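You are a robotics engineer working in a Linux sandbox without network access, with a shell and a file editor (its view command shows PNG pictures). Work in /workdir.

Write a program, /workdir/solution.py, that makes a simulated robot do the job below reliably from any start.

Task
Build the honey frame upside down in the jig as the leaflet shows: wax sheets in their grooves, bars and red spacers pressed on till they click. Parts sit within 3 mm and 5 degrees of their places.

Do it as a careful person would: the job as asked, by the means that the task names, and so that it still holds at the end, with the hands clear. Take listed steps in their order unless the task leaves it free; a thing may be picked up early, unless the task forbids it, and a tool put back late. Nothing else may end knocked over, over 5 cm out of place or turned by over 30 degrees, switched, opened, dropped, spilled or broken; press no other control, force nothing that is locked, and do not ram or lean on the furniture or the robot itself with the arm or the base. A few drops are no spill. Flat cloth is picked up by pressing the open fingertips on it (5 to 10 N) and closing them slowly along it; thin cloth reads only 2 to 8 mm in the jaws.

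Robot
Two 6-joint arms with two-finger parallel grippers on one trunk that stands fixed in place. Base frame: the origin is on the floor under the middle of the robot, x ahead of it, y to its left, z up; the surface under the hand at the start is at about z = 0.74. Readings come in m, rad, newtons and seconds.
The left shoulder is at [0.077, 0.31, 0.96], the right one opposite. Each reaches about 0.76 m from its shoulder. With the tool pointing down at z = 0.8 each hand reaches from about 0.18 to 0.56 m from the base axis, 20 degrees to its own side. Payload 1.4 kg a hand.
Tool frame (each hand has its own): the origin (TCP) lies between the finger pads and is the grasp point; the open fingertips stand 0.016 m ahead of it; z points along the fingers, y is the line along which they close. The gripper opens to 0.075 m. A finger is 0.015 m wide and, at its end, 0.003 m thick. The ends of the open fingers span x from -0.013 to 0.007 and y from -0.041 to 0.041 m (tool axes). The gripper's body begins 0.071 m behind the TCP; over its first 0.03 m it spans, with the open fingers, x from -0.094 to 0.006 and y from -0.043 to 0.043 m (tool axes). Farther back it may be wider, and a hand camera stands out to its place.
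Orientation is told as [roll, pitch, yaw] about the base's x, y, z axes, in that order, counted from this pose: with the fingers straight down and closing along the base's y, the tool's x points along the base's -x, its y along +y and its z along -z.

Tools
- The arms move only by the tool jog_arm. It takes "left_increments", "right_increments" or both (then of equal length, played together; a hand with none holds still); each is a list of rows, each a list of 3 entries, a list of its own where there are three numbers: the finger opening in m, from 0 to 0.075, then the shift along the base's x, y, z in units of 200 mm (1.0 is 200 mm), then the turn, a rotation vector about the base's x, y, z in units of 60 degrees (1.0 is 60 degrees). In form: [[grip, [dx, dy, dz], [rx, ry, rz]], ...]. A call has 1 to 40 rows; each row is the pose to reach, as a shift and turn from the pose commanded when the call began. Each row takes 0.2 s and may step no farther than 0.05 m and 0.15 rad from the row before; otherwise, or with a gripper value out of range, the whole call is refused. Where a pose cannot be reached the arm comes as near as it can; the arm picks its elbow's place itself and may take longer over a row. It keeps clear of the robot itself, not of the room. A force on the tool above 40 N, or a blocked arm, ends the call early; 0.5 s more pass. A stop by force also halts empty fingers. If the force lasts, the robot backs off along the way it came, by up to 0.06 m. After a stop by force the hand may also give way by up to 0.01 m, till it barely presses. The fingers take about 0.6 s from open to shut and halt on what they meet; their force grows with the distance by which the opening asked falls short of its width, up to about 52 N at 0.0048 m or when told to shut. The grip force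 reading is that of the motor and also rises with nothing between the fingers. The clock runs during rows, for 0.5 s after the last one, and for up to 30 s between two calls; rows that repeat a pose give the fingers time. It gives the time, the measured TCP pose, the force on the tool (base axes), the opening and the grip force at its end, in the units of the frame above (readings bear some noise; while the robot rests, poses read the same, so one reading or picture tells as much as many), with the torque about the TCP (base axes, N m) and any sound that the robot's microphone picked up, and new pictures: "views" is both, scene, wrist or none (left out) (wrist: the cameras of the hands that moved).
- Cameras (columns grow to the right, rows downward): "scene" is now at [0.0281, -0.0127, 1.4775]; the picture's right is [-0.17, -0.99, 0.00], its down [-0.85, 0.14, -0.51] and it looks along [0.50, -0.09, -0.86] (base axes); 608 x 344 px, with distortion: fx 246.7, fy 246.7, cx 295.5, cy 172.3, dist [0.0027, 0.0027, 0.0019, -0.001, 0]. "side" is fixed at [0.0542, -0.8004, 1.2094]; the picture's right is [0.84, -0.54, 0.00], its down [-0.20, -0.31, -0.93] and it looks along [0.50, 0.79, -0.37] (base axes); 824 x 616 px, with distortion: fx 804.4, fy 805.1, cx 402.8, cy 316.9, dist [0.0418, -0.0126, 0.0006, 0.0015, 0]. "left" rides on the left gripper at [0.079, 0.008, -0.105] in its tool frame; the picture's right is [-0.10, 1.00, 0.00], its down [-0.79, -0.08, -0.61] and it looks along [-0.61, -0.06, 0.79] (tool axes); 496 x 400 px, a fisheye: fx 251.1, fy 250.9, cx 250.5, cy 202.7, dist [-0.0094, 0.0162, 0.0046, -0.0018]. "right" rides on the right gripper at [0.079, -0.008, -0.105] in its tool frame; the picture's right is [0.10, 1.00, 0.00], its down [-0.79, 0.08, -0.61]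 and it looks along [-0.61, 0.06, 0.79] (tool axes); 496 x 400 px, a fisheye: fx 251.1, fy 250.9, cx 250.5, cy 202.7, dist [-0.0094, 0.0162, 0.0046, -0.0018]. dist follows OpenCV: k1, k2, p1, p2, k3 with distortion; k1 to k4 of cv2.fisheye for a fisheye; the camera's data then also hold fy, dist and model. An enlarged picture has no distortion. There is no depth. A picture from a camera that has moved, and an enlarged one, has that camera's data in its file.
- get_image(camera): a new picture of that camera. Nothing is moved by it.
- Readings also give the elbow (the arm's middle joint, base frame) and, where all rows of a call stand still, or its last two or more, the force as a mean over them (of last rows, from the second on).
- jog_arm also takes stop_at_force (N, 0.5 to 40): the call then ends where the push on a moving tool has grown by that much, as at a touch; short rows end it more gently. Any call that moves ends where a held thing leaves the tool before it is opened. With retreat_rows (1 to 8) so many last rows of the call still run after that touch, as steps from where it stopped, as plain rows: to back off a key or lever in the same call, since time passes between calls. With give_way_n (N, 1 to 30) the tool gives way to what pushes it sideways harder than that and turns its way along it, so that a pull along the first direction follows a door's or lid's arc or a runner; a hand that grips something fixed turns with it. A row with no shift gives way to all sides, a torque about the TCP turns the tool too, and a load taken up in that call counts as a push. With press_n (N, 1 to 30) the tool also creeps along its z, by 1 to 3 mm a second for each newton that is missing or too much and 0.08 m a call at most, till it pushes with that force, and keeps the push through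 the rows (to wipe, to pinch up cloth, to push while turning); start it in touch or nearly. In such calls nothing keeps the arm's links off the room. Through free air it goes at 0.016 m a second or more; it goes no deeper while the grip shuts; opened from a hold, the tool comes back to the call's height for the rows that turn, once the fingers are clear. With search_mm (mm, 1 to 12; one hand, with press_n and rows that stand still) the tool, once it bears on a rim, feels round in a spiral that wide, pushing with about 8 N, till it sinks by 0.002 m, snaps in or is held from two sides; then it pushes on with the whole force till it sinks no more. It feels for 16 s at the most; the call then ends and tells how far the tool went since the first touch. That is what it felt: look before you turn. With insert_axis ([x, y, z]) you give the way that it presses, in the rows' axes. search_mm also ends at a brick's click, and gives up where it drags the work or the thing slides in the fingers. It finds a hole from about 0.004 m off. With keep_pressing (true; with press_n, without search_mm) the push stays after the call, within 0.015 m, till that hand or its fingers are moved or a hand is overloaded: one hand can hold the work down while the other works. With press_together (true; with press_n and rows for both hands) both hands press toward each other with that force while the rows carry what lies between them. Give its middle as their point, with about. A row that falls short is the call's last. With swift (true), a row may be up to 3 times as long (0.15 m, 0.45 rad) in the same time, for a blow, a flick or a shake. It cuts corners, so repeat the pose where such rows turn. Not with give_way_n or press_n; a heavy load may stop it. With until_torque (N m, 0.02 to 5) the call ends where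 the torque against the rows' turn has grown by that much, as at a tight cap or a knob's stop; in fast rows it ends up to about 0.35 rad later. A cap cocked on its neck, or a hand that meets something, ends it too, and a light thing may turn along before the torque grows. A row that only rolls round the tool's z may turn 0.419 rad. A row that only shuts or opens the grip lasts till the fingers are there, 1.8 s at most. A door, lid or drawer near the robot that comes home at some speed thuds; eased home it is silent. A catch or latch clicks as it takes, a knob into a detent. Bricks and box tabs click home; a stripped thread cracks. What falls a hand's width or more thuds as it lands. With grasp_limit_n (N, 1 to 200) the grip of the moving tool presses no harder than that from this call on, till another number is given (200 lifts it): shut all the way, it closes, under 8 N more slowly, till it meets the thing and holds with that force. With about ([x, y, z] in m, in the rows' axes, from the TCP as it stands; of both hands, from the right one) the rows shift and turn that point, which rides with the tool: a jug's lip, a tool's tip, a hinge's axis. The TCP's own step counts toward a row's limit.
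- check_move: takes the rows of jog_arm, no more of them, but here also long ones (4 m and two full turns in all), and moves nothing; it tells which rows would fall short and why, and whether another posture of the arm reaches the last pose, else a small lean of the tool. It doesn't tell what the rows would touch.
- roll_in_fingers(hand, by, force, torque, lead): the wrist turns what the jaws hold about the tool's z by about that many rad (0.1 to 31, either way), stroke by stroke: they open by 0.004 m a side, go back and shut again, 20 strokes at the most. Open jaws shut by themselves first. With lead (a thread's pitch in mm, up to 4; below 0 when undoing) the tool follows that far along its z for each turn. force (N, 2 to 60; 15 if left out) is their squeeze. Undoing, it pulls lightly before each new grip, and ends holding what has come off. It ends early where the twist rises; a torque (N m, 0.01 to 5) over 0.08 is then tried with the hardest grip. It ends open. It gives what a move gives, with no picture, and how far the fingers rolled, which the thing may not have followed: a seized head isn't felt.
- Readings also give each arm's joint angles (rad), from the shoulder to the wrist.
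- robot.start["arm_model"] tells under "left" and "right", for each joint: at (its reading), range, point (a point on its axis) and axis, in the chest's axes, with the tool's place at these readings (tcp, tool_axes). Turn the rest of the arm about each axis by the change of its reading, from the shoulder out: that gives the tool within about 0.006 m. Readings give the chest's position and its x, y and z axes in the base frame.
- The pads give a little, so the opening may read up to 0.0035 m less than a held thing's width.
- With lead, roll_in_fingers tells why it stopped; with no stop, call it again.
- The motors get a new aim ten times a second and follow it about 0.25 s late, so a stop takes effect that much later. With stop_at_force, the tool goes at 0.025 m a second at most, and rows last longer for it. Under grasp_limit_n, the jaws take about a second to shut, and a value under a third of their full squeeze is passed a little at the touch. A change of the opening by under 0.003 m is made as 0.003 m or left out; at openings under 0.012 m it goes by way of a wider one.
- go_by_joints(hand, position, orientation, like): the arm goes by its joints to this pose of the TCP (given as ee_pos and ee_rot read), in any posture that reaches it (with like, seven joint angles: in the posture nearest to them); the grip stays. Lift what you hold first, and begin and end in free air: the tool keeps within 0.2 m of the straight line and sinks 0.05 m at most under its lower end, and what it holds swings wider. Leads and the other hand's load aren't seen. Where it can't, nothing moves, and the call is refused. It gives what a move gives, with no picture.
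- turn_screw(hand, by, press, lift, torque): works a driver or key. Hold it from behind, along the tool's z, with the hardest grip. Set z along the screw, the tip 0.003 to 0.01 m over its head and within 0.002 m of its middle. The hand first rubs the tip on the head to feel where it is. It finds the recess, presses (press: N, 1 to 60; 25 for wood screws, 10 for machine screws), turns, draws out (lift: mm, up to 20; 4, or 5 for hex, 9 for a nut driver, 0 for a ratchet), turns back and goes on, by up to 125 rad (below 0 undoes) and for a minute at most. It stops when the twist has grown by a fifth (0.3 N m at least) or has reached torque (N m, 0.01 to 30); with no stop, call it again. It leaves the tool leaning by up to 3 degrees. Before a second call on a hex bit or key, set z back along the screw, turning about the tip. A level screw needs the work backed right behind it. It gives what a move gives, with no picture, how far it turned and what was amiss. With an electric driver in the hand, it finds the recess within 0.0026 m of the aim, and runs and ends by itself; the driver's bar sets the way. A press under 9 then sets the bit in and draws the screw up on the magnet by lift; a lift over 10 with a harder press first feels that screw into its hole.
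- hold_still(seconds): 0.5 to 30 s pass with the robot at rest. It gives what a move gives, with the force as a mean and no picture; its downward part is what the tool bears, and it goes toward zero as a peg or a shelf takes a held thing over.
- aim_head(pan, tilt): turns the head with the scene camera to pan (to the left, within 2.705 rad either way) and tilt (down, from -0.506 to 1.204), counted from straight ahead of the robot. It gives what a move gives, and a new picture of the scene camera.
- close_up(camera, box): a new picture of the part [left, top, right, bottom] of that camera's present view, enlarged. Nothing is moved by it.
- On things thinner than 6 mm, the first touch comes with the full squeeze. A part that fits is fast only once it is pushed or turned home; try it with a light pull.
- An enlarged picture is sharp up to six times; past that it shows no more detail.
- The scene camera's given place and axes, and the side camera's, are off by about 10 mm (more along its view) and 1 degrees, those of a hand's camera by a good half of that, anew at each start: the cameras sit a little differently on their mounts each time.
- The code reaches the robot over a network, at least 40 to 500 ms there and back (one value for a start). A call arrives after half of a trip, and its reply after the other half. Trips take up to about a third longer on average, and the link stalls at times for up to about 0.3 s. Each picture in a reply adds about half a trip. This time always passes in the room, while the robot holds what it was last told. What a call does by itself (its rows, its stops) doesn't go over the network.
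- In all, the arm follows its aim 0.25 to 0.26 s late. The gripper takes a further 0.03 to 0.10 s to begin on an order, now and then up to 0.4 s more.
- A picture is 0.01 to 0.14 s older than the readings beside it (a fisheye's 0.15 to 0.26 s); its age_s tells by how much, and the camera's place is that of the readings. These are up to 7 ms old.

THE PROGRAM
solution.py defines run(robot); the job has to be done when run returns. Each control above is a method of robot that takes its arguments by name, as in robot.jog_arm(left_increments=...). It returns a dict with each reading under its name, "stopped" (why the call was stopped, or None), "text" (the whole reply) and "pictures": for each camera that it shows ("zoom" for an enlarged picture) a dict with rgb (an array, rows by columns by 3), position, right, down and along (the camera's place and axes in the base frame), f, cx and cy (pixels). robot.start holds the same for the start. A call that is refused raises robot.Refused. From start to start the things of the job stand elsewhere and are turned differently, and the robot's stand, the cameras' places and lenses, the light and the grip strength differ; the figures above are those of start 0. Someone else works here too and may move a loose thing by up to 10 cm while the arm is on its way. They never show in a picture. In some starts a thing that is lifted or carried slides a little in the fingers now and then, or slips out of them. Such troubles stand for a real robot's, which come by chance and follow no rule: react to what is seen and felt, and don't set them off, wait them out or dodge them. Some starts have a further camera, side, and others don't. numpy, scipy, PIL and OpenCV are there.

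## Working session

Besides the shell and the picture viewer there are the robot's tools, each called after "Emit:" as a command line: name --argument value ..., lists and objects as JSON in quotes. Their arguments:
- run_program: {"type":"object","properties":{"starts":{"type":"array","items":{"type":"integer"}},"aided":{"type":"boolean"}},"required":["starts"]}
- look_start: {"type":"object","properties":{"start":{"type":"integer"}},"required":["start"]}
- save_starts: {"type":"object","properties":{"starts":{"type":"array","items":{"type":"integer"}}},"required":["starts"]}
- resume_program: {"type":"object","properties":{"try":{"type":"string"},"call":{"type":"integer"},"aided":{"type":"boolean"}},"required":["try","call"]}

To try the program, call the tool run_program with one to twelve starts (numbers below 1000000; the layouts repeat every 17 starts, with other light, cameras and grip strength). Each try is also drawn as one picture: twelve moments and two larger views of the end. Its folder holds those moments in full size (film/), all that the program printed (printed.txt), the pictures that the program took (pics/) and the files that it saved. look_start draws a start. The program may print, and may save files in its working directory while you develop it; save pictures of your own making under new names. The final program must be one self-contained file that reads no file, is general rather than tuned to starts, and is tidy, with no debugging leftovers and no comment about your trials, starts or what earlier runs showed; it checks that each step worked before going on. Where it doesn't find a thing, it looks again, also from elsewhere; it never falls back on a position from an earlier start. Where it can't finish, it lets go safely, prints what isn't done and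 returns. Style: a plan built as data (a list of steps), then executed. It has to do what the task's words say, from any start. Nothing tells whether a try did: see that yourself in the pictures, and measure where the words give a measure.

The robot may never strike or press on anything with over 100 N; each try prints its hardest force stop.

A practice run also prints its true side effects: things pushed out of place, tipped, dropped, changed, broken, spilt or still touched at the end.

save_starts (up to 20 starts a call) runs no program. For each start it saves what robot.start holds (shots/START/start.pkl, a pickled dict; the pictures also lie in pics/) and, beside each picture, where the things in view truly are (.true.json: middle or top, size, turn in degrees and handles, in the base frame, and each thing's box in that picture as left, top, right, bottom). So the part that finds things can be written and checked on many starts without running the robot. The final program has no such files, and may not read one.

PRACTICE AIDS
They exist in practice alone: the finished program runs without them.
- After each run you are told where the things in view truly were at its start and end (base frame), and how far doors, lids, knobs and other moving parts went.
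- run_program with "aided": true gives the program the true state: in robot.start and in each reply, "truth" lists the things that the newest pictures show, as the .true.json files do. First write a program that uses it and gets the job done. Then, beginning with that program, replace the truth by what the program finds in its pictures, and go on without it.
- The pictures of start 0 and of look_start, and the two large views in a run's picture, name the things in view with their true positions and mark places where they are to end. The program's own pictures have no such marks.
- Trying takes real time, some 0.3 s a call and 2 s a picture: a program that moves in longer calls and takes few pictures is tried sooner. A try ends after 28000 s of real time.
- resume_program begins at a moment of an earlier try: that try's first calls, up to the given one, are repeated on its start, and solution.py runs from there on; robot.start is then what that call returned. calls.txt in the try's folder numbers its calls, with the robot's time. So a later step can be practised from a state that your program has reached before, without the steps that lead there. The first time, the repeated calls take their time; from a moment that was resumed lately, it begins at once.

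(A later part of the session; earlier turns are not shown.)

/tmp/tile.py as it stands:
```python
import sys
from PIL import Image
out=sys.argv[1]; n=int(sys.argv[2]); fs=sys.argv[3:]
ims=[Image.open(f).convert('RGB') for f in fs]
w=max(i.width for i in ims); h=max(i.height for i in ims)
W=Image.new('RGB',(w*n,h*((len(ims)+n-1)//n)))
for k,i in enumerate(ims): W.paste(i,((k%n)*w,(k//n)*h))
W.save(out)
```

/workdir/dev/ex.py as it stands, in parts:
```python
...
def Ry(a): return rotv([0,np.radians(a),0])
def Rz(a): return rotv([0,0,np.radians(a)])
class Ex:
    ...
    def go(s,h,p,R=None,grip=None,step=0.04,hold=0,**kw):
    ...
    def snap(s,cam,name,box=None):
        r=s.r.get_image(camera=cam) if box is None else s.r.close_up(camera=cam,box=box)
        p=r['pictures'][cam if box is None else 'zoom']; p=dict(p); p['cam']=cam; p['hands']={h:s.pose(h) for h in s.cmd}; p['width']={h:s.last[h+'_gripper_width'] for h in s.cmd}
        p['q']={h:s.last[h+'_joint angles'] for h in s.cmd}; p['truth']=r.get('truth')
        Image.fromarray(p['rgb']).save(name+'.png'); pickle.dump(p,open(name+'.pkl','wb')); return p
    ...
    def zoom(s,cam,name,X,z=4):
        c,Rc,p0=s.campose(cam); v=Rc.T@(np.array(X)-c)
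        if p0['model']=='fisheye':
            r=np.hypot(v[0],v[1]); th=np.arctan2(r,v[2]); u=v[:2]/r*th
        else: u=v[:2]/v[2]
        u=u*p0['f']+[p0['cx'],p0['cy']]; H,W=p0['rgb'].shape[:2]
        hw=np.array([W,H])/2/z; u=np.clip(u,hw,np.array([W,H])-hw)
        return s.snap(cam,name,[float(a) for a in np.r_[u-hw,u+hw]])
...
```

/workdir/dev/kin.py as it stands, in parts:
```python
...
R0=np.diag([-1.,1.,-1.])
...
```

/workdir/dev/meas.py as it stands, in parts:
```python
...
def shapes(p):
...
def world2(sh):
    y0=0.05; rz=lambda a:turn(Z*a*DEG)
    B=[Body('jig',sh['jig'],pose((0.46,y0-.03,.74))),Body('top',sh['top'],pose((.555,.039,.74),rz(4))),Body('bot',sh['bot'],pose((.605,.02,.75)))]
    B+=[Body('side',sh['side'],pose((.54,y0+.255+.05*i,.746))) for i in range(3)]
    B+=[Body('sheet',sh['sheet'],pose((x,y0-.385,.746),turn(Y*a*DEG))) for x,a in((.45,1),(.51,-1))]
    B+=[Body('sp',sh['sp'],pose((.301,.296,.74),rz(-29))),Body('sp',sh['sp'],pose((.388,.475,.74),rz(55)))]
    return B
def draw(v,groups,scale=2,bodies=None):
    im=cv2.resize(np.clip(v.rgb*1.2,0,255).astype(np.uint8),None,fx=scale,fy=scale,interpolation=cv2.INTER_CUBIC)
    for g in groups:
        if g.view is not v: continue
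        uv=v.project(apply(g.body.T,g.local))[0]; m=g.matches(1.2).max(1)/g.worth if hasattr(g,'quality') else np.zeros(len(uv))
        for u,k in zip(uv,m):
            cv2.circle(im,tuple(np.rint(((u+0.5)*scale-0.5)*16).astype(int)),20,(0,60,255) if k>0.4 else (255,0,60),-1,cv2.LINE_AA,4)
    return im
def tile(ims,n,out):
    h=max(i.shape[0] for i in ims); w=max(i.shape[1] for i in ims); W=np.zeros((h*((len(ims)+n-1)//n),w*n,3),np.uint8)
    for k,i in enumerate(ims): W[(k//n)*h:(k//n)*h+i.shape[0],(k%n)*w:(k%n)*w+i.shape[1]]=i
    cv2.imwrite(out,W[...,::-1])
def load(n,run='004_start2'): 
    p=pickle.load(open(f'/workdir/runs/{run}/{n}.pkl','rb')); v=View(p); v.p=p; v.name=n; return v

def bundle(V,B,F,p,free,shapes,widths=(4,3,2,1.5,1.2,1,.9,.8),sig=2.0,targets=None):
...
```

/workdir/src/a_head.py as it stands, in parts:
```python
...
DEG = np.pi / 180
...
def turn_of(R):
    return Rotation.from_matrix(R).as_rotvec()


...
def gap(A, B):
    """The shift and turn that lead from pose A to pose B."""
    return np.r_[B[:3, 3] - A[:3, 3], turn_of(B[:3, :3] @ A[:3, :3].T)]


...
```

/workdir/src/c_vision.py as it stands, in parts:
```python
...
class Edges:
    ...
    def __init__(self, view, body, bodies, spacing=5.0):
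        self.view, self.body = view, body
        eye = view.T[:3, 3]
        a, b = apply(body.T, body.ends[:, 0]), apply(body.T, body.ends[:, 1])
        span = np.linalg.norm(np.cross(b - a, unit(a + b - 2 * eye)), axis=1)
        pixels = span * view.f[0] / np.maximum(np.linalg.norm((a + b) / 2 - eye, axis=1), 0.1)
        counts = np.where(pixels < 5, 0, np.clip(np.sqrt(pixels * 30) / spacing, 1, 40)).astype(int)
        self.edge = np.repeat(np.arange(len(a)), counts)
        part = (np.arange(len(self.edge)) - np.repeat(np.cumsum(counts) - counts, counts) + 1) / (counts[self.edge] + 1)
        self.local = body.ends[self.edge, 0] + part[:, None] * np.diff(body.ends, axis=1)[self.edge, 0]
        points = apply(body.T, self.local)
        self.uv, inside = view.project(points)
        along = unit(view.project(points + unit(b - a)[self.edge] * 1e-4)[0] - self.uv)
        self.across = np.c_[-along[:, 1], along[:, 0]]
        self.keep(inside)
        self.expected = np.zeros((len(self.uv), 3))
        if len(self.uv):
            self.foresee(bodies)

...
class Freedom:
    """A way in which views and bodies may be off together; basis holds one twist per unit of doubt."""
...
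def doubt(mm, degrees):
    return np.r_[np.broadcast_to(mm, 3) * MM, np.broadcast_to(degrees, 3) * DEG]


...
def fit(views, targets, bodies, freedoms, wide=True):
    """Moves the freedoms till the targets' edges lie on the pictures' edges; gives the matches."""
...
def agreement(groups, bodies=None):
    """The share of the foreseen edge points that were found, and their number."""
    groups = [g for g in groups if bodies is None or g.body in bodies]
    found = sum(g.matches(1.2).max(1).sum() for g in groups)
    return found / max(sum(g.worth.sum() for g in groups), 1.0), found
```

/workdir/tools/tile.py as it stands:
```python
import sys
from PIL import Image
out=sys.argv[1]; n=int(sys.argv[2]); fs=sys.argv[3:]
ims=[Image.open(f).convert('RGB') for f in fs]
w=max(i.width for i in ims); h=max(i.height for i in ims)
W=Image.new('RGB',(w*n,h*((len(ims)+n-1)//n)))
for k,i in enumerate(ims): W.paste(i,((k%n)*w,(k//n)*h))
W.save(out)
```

View /tmp/a.png

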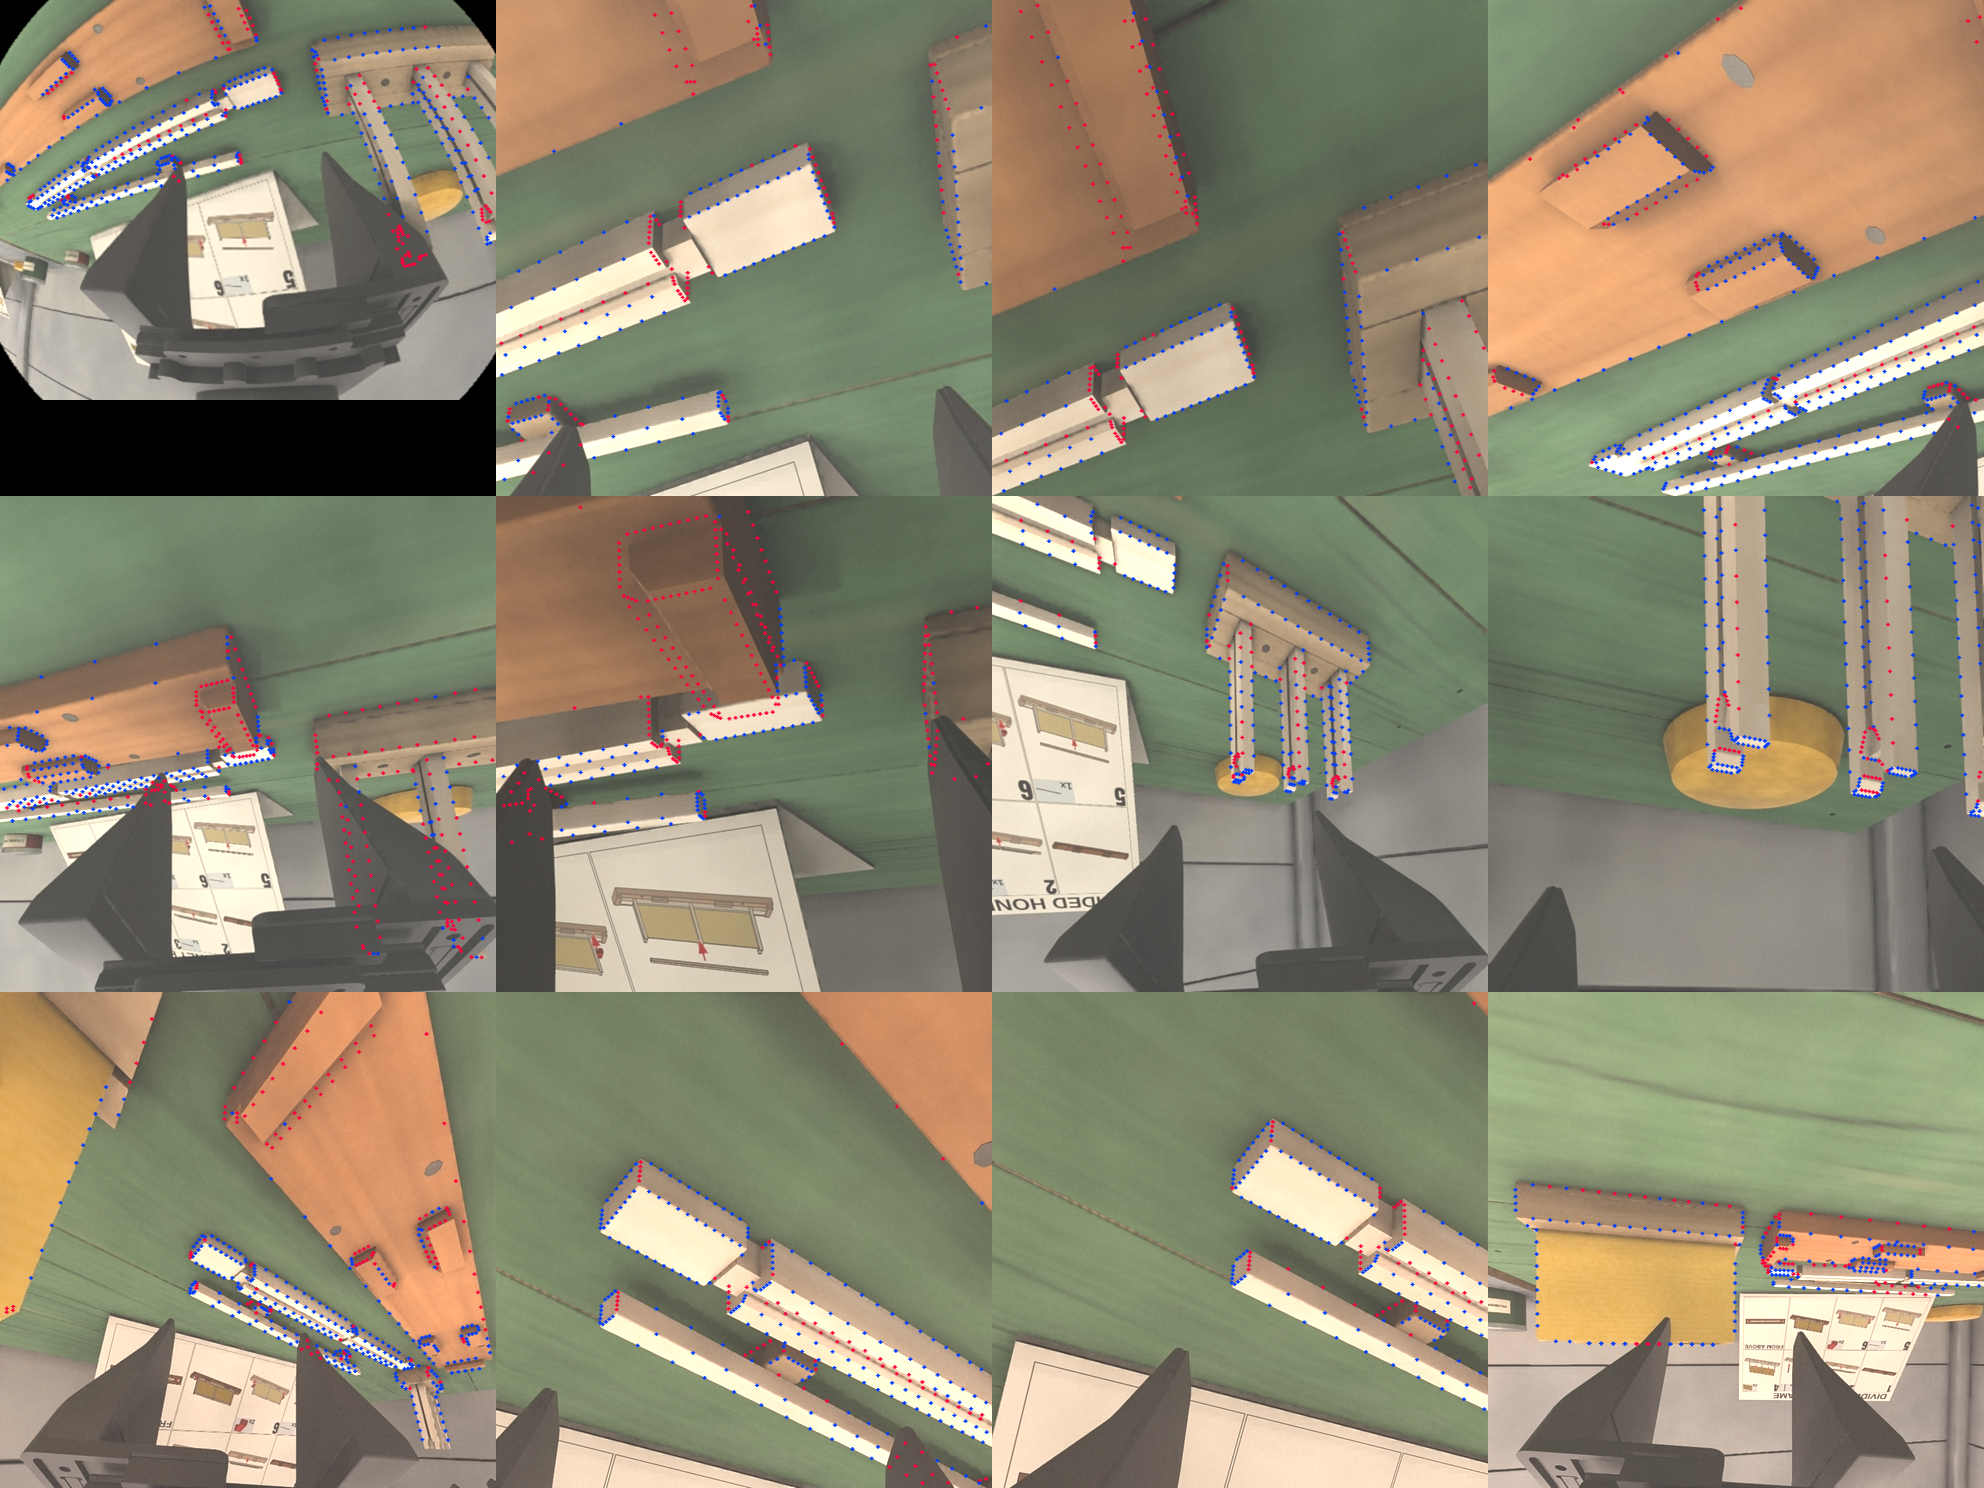

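```bash
cd /workdir; sed -i 's/        self.keep(inside)/        self.keep(inside \& (points[:, 2] > TABLE_Z + 1.5 * MM))/' src/c_vision.py
cat > /tmp/t.py <<'E'
exec(open('/workdir/dev/meas.py').read())
P,vs,Ts=pickle.load(open('/tmp/st.pkl','rb')); P['g0']=80; P['ei']=217; P['ev']=7; P['ec']=5
B=world2(shapes(P))
for b,T in zip(B,Ts): b.T=T
V=[load(n) for n,T in vs]
for v,(n,T) in zip(V,vs): v.T=T
F=[]
for k in {tuple(v.told[:3,3]) for v in V}:
    W=[v for v in V if tuple(v.told[:3,3])==k]; F.append(Freedom(W,W[0].T[:3,3],doubt(5,1)))
for n in('sp1','sp2'):
    v=load(n); f=Freedom([v],v.T[:3,3],doubt(8,2.5)); g=fit([v],B,B,[f]); print(agreement(g),gap(v.told,v.T)/doubt(1,1)); V.append(v); F.append(Freedom([v],v.T[:3,3],doubt(8,2.5)))
for b in B[1:]: F.append(Freedom([b],b.T[:3,3],doubt([.2,.2,0],[.3,.3,.3]) if b.name in('side','sheet') else doubt([.3,.3,0],[0,0,.3])))
F.append(Freedom([B[0]],B[0].T[:3,3],doubt([1,1,0],0)))
free=[k for k in P if k not in 'kw kc kz kh tl hl hh sh bh pw bl'.split()]
g=bundle(V,B,F,P,free,shapes,(4,3,3,2,2,1.5,1.5,1.2,1.2,1,1,.9,.8),sig=1.5)
for b in B: print(b.name,b.T[:3,3]*1e3,turn_of(b.T[:3,:3])/DEG)
print(agreement(g))
d={v.name:v for v in V}
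tile([draw(d[n],g,1.3) for n in 'tb1 tb2 j2 sb1 sp1 bb1'.split()],3,'/tmp/a.png')
pickle.dump((P,[(v.name,v.T) for v in V],[b.T for b in B]),open('/tmp/st2.pkl','wb'))
E
python3 /tmp/t.py
```

```text
(np.float64(0.6390099538428337), np.float64(51.312499293579535)) [ -7.66 -11.02   2.22  -0.58   1.42   3.86]
(np.float64(0.6231121970696805), np.float64(56.235875785538646)) [15.16 -2.61 -2.79 -0.06 -2.64  4.81]
jw=31.83(0.02) jl=231.92(0.04) jh=19.83(0.09) gi=11.42(0.03) go=26.10(0.02) gh=9.34(0.05) gc=3.08(0.04) gv=4.91(0.07) g0=70.11(0.09) g1=120.11(0.05) ei=216.56(0.06) eo=232.22(0.04) ew=22.11(0.04) eh=9.56(0.05) ec=3.09(0.06) ev=5.01(0.16) rcx=74.97(0.12) rcy=335.10(0.10) rx=24.85(0.05) ry=69.88(0.07) rh=29.67(0.13) wcx=15.01(0.18) wcy=-355.22(0.13) wx=44.92(0.13) wy=89.96(0.11) wh=28.04(0.22) bx0=123.94(0.07) bx1=156.18(0.15) by=9.57(0.05) bp=100.43(0.05) bc=-0.05(0.06) tw=11.02(0.02) th=16.04(0.06) lh=9.80(0.06) nw=6.43(0.18) nh=12.20(0.09) n0=4.71(0.07) n1=168.87(0.03) n2=178.60(0.04) vw=1.91(0.12) vc=3.26(0.04) vv=13.62(0.15) vb=8.00(1.50) sw=11.06(0.05) st=4.55(0.03) fw=5.06(0.12) fc=6.98(0.07) fz=137.29(0.08) f0=130.24(0.17) s0=129.93(0.13) sg=1.78(0.07) sd=1.30(0.22) ht=1.18(0.07) hc=2.03(0.18) bb=4.81(0.02) pl=9.96(0.05) ph=14.72(0.37) pi=11.32(0.06) pt=9.98(0.38) pc=12.78(0.96) pz=2.75(0.51)
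jig [465.05  19.91 740.  ] [0. 0. 0.]
top [554.99  38.42 740.  ] [0.   0.   4.49]
bot [605.39  19.94 750.  ] [0. 0. 0.]
side [540.14 305.12 746.  ] [ 0.02  0.05 -0.03]
side [540.01 355.02 746.  ] [0.01 0.08 0.02]
side [539.88 405.07 746.  ] [ 0.1   0.07 -0.07]
sheet [ 450.12 -334.6   746.  ] [ 0.21 -0.15  0.09]
sheet [ 509.88 -335.55  746.  ] [-0.03  0.56 -0.01]
sp [300.86 296.51 740.  ] [  0.     0.   -29.18]
sp [388.02 475.06 740.  ] [ 0.    0.   54.96]
(np.float64(0.8249256814578254), np.float64(5278.039495103459))
```

View /tmp/a.png

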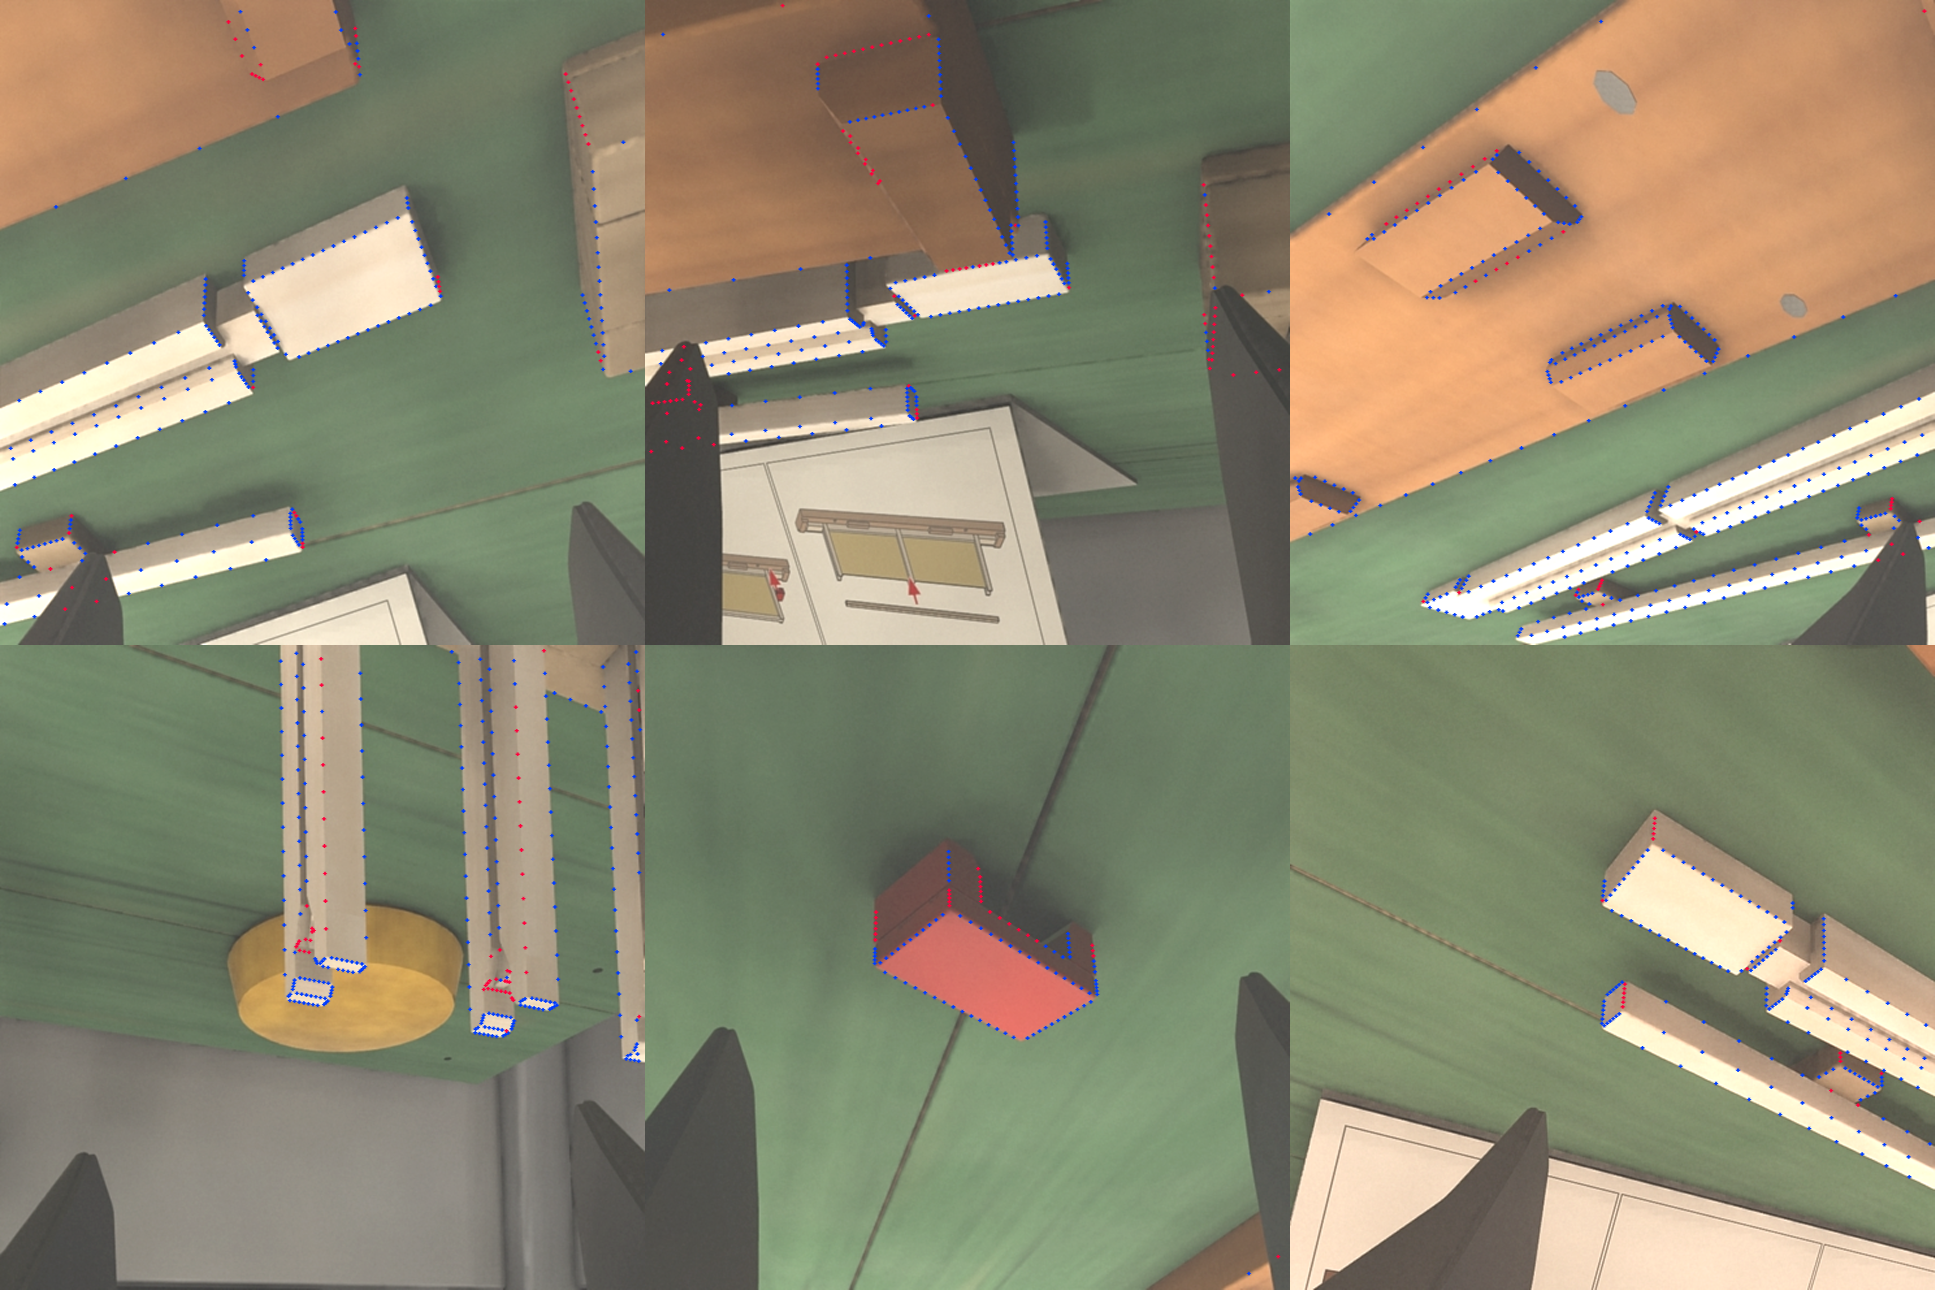

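```bash
cd /workdir
cat > solution.py <<'E'
import sys; sys.path.insert(0,'/workdir/dev')
from ex import *
def run(robot):
    e=Ex(robot); y0=0.05
    e.snap('scene','lf1',[366,84,398,102])
    e.snap('scene','lf2',[334,78,366,100])
    e.snap('scene','lf3',[300,78,332,100])
    e.go('right',[0.33,-0.3,0.96],R0)
    e.go('right',[0.53,-0.15,0.93],Rz(10)@Ry(-50)@R0,hold=2)
    e.snap('right','lf4w'); e.zoom('right','lf4',[0.70,-0.12,0.79],3)
    e.go('right',[0.33,-0.3,0.96],R0)
    e.go('left',[0.33,0.3,0.96],R0)
    e.go('left',[0.40,0.07,0.93],Rz(-50)@Ry(-20)@R0,hold=2)
    e.go('right',[0.40,-0.07,0.93],Rz(60)@Ry(-40)@R0,hold=2)
    for g in (0.075,0.04,0.01,0.0):
        for h in('left','right'): e.go(h,e.cmd[h][0],grip=g,hold=4)
        n=f'g{int(g*1000)}'
        e.snap('left',n+'_lw'); e.snap('left',n+'_l',[150,80,350,280]); e.snap('right',n+'_r',[150,80,350,280]); e.snap('right',n+'_rw')
        e.zoom('scene',n+'_s',[0.36,0.0,0.98],3.5)
        e.zoom('side',n+'_d',[0.36,0.04,0.98],3)
E
```

```text
(no output)
```

Emit:
run_program --starts '[2]'

```text
start 2: the program ran to its end; ended at 32 s after 43 calls; force stops 0; side effects: none; picture: runs/005_start2/film.png
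truly, at the start (base frame, m): grooved top bar middle [0.555, 0.039, 0.748], turned -86.0 degrees; wax foundation sheet middle [0.451, -0.335, 0.804], turned -90.0 degrees; wax foundation sheet middle [0.509, -0.335, 0.804], turned -90.0 degrees; side bar middle [0.54, 0.405, 0.816], turned -90.0 degrees; side bar middle [0.54, 0.355, 0.816], turned -90.0 degrees; side bar middle [0.54, 0.305, 0.816], turned -90.0 degrees; thin bottom bar middle [0.605, 0.02, 0.755], turned -90.0 degrees; frame spacer middle [0.388, 0.475, 0.747], turned 145.0 degrees; frame spacer middle [0.301, 0.296, 0.747], turned -119.0 degrees
truly, at the end (base frame, m): grooved top bar middle [0.555, 0.039, 0.748], turned -86.0 degrees; wax foundation sheet middle [0.451, -0.335, 0.804], turned -90.0 degrees; wax foundation sheet middle [0.509, -0.335, 0.804], turned -90.0 degrees; side bar middle [0.54, 0.405, 0.816], turned -90.0 degrees; side bar middle [0.54, 0.355, 0.816], turned -90.0 degrees; side bar middle [0.54, 0.305, 0.816], turned -90.0 degrees; thin bottom bar middle [0.605, 0.02, 0.755], turned -90.0 degrees; frame spacer middle [0.388, 0.475, 0.747], turned 145.0 degrees; frame spacer middle [0.301, 0.296, 0.747], turned -119.0 degrees; honey frame leaflet middle [0.785, 0.03, 0.873], turned -80.0 degrees
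right t 2.0 cmd [ 0.33 -0.3   0.96] err mm [-3.5 -0.7  0.3] deg [-0.4   0.06  0.11] F [-5.4, -1.3, -2.8] None
right t 4.3 cmd [ 0.53 -0.15  0.93] err mm [-0.4 -0.1  5.1] deg [ 0.64 -0.49  0.06] F [-1.9, -0.3, -0.2] None
right t 6.7 cmd [ 0.33 -0.3   0.96] err mm [-1.5  0.6 -4.3] deg [-0.29  0.8   0.12] F [-0.1, 0.5, -2.4] None
left t 8.5 cmd [0.33 0.3  0.96] err mm [-4.1  0.8  0.4] deg [-0.11  0.29 -0.11] F [-4.5, -0.3, -1.1] None
left t 11.0 cmd [0.4  0.07 0.93] err mm [-0.8  4.8  2.7] deg [0.41 0.14 0.96] F [-2.6, 1.8, -1.4] None
right t 14.0 cmd [ 0.4  -0.07  0.93] err mm [ 2.6 -2.7  3.5] deg [-0.26 -0.2  -1.07] F [-0.4, -1.3, 1.7] None
left t 15.5 cmd [0.4  0.07 0.93] err mm [-0.6  4.5  2.8] deg [0.45 0.1  0.86] F [-2.8, 2.4, -0.9] None
right t 17.1 cmd [ 0.4  -0.07  0.93] err mm [ 2.5 -2.6  3.3] deg [-0.26 -0.2  -1.07] F [-0.2, 0.2, 1.3] None
left t 20.2 cmd [0.4  0.07 0.93] err mm [-0.5  3.8  2.9] deg [0.25 0.07 0.54] F [-2.2, 0.7, 0.0] None
right t 21.9 cmd [ 0.4  -0.07  0.93] err mm [ 2.6 -1.3  3.2] deg [ 0.13 -0.33 -0.65] F [0.3, 0.3, 1.6] None
left t 25.0 cmd [0.4  0.07 0.93] err mm [-0.4  3.6  2.9] deg [0.2  0.03 0.48] F [-3.7, 2.7, -0.7] None
right t 26.8 cmd [ 0.4  -0.07  0.93] err mm [ 2.3 -1.3  2.8] deg [ 0.22 -0.28 -0.7 ] F [-0.3, -0.1, 0.0] None
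left t 29.7 cmd [0.4  0.07 0.93] err mm [-0.3  3.3  3. ] deg [0.2  0.03 0.48] F [-2.8, 1.2, -1.1] None
right t 31.4 cmd [ 0.4  -0.07  0.93] err mm [ 2.7 -1.7  2.3] deg [ 0.13 -0.23 -0.7 ] F [-1.6, -1.5, 0.3] None
```

```bash
cd /workdir/runs/005_start2; python3 /tmp/tile.py /tmp/a.png 3 lf1.png lf2.png lf4.png g75_s.png g75_l.png g75_r.png g10_l.png g0_l.png g0_r.png;
```

```text
(no output)
```

View /tmp/a.png

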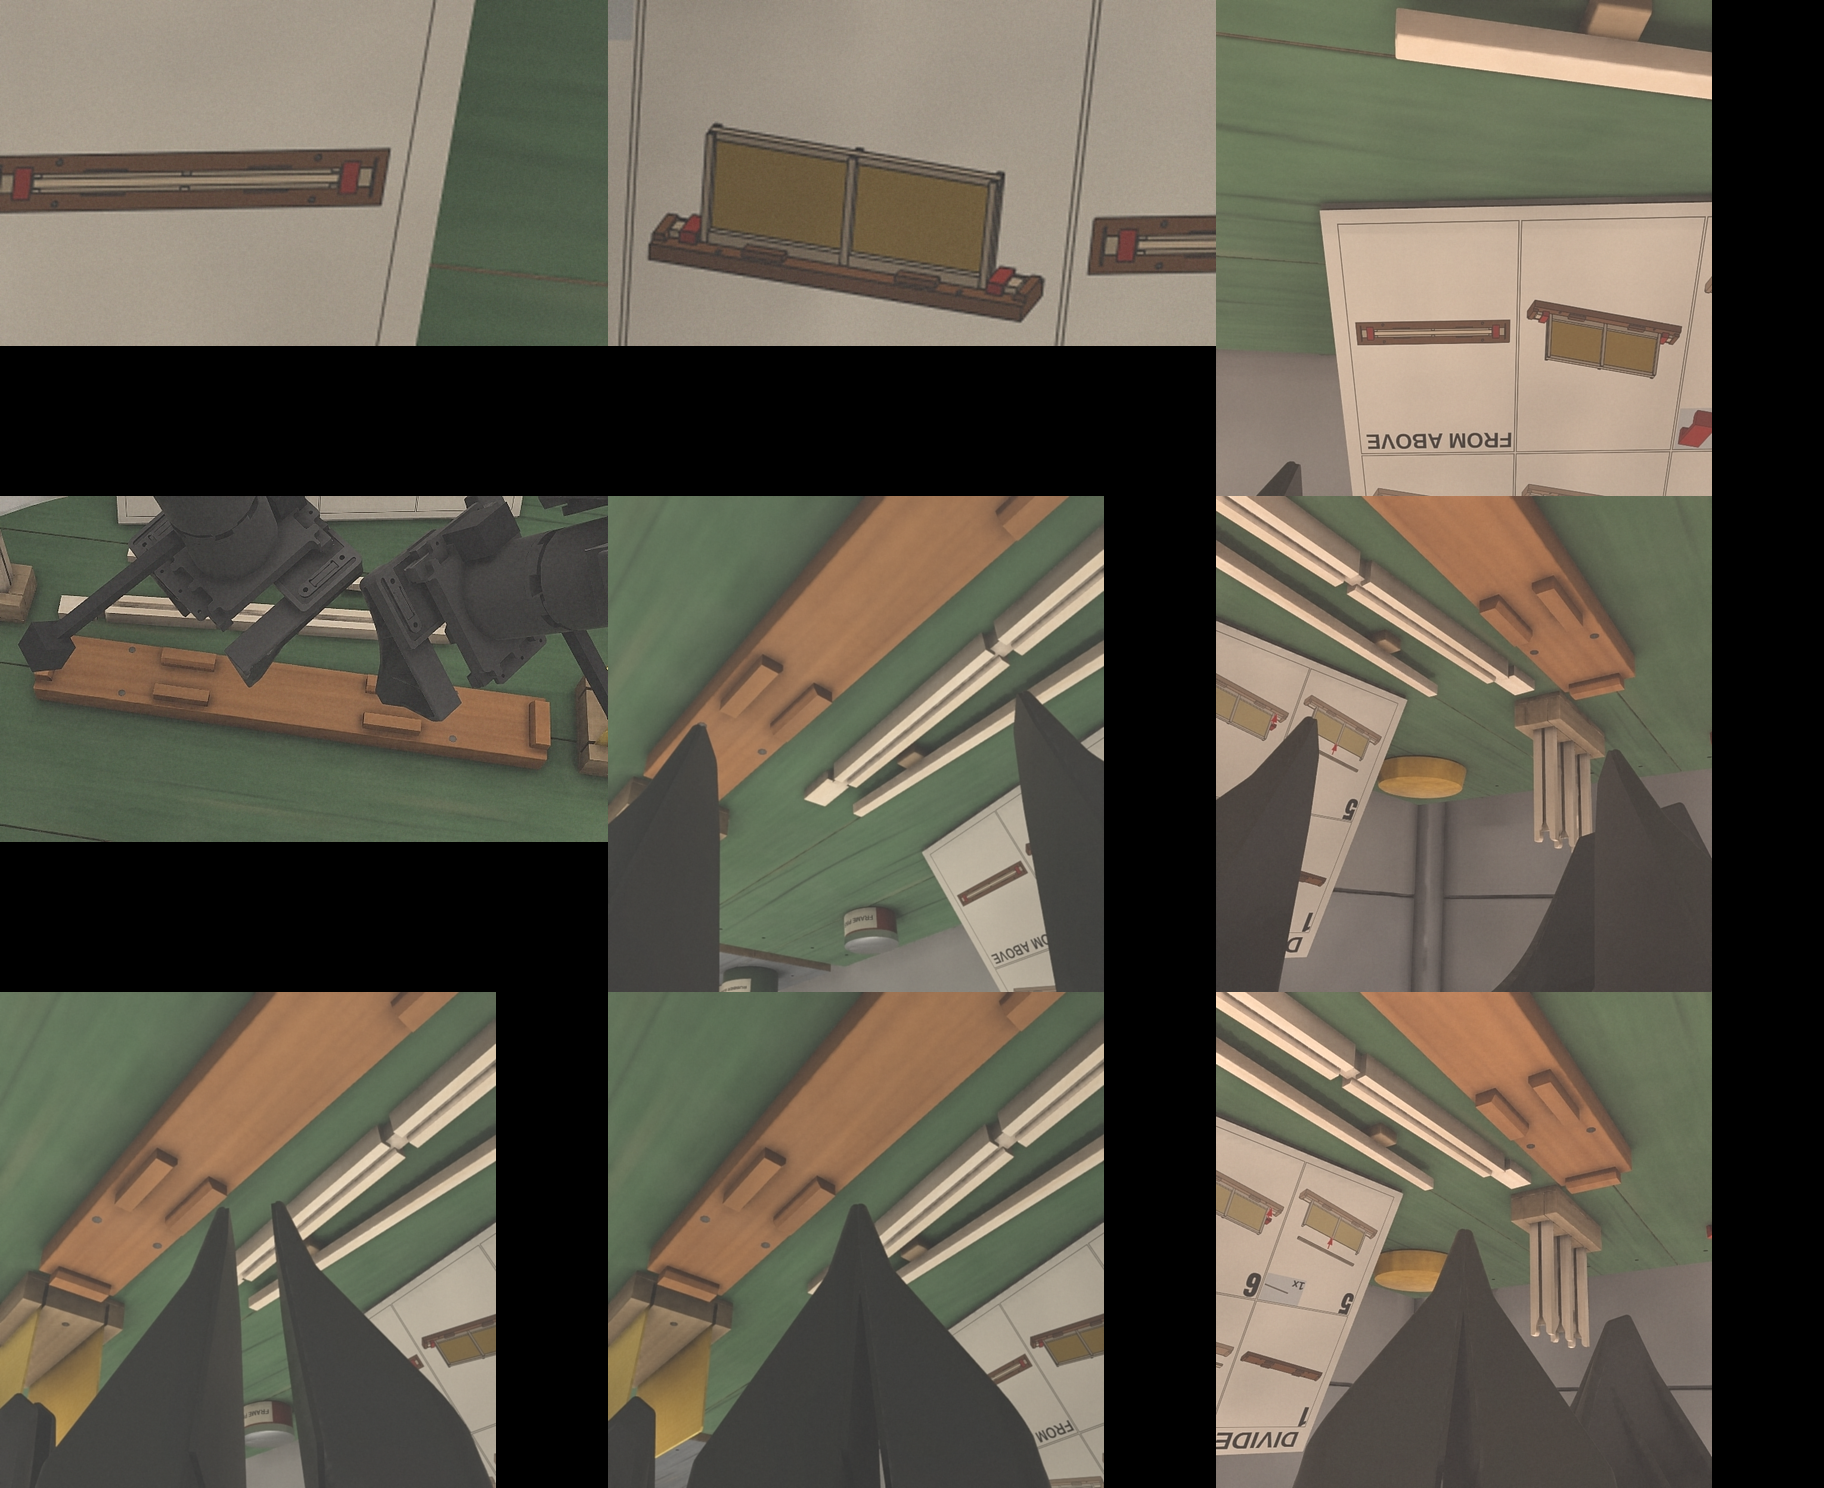

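View /workdir/runs/005_start2/g75_d.png

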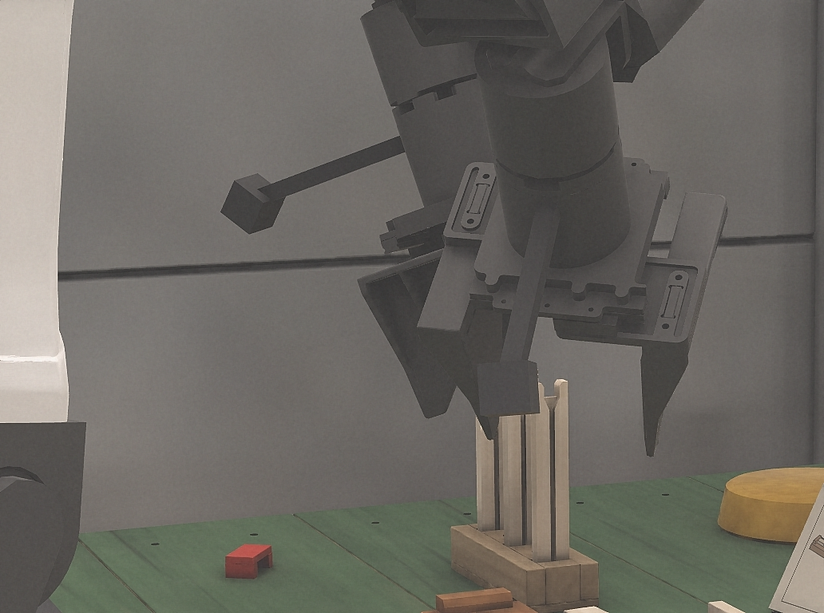

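```bash
cd /workdir; cat > solution.py <<'E'
import sys; sys.path.insert(0,'/workdir/dev')
from ex import *
def run(robot):
    e=Ex(robot); y0=0.05
    e.zoom('side','d0',[0.5,0,0.78],1.8)
    e.zoom('scene','s0',[0.5,0,0.78],1.5)
    e.go('right',[0.33,-0.3,0.96],R0)
    for i,(p,R) in enumerate([([0.38,-0.1,0.86],Rz(-22)@R0),([0.38,-0.1,0.86],Rz(68)@R0),([0.38,-0.1,0.86],Rz(20)@R0)]):
        e.go('right',p,R,hold=2)
        e.snap('right',f'p{i}_w'); e.snap('right',f'p{i}_z',[110,60,390,340])
        e.zoom('side',f'p{i}_d',np.array(p)+R@[-0.02,0,-0.06],4)
        e.zoom('scene',f'p{i}_s',np.array(p)+R@[-0.02,0,-0.06],3.5)
E
```

```text
(no output)
```

Emit:
run_program --starts '[2]' --aided true

```text
start 2: the program ran to its end; ended at 13 s after 18 calls; force stops 0; side effects: none; picture: runs/006_start2/film.png
truly, at the start (base frame, m): grooved top bar middle [0.555, 0.039, 0.748], turned -86.0 degrees; wax foundation sheet middle [0.451, -0.335, 0.804], turned -90.0 degrees; wax foundation sheet middle [0.509, -0.335, 0.804], turned -90.0 degrees; side bar middle [0.54, 0.405, 0.816], turned -90.0 degrees; side bar middle [0.54, 0.355, 0.816], turned -90.0 degrees; side bar middle [0.54, 0.305, 0.816], turned -90.0 degrees; thin bottom bar middle [0.605, 0.02, 0.755], turned -90.0 degrees; frame spacer middle [0.388, 0.475, 0.747], turned 145.0 degrees; frame spacer middle [0.301, 0.296, 0.747], turned -119.0 degrees
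truly, at the end (base frame, m): grooved top bar middle [0.555, 0.039, 0.748], turned -86.0 degrees; wax foundation sheet middle [0.451, -0.335, 0.804], turned -90.0 degrees; wax foundation sheet middle [0.509, -0.335, 0.804], turned -90.0 degrees; side bar middle [0.54, 0.405, 0.816], turned -90.0 degrees; side bar middle [0.54, 0.355, 0.816], turned -90.0 degrees; side bar middle [0.54, 0.305, 0.816], turned -90.0 degrees; thin bottom bar middle [0.605, 0.02, 0.755], turned -90.0 degrees; frame spacer middle [0.388, 0.475, 0.747], turned 145.0 degrees; frame spacer middle [0.301, 0.296, 0.747], turned -119.0 degrees; honey frame leaflet middle [0.785, 0.03, 0.873], turned -80.0 degrees
right t 1.9 cmd [ 0.33 -0.3   0.96] err mm [-4.7 -1.2 -0.1] deg [-0.23 -0.    0.11] F [-5.6, -1.2, -2.6] None
right t 4.1 cmd [ 0.38 -0.1   0.86] err mm [-3.4 -3.4  0.1] deg [-0.    0.31  0.51] F [-3.2, -1.3, -0.3] None
right t 8.6 cmd [ 0.38 -0.1   0.86] err mm [-0.4 -1.4 -4.7] deg [-0.48  0.63 -0.79] F [3.8, 0.6, 0.3] None
right t 11.9 cmd [ 0.38 -0.1   0.86] err mm [-0.6  1.1  1.8] deg [ 0.17 -0.3   0.63] F [-0.3, 0.9, -0.1] None
```

```bash
cd /workdir/runs/006_start2; python3 - <<'E'
from PIL import Image
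ims=[Image.open(f'{c}.png').convert('RGB').point(lambda v:max(0,min(255,int((v-35)*3)))) for c in ('p0_d','p1_d','p2_d','p0_z')]
W=Image.new('RGB',(1648,1226))
for k,i in enumerate(ims): W.paste(i,((k%2)*824,(k//2)*613))
W.save('/tmp/a.png')
E
```

```text
(no output)
```

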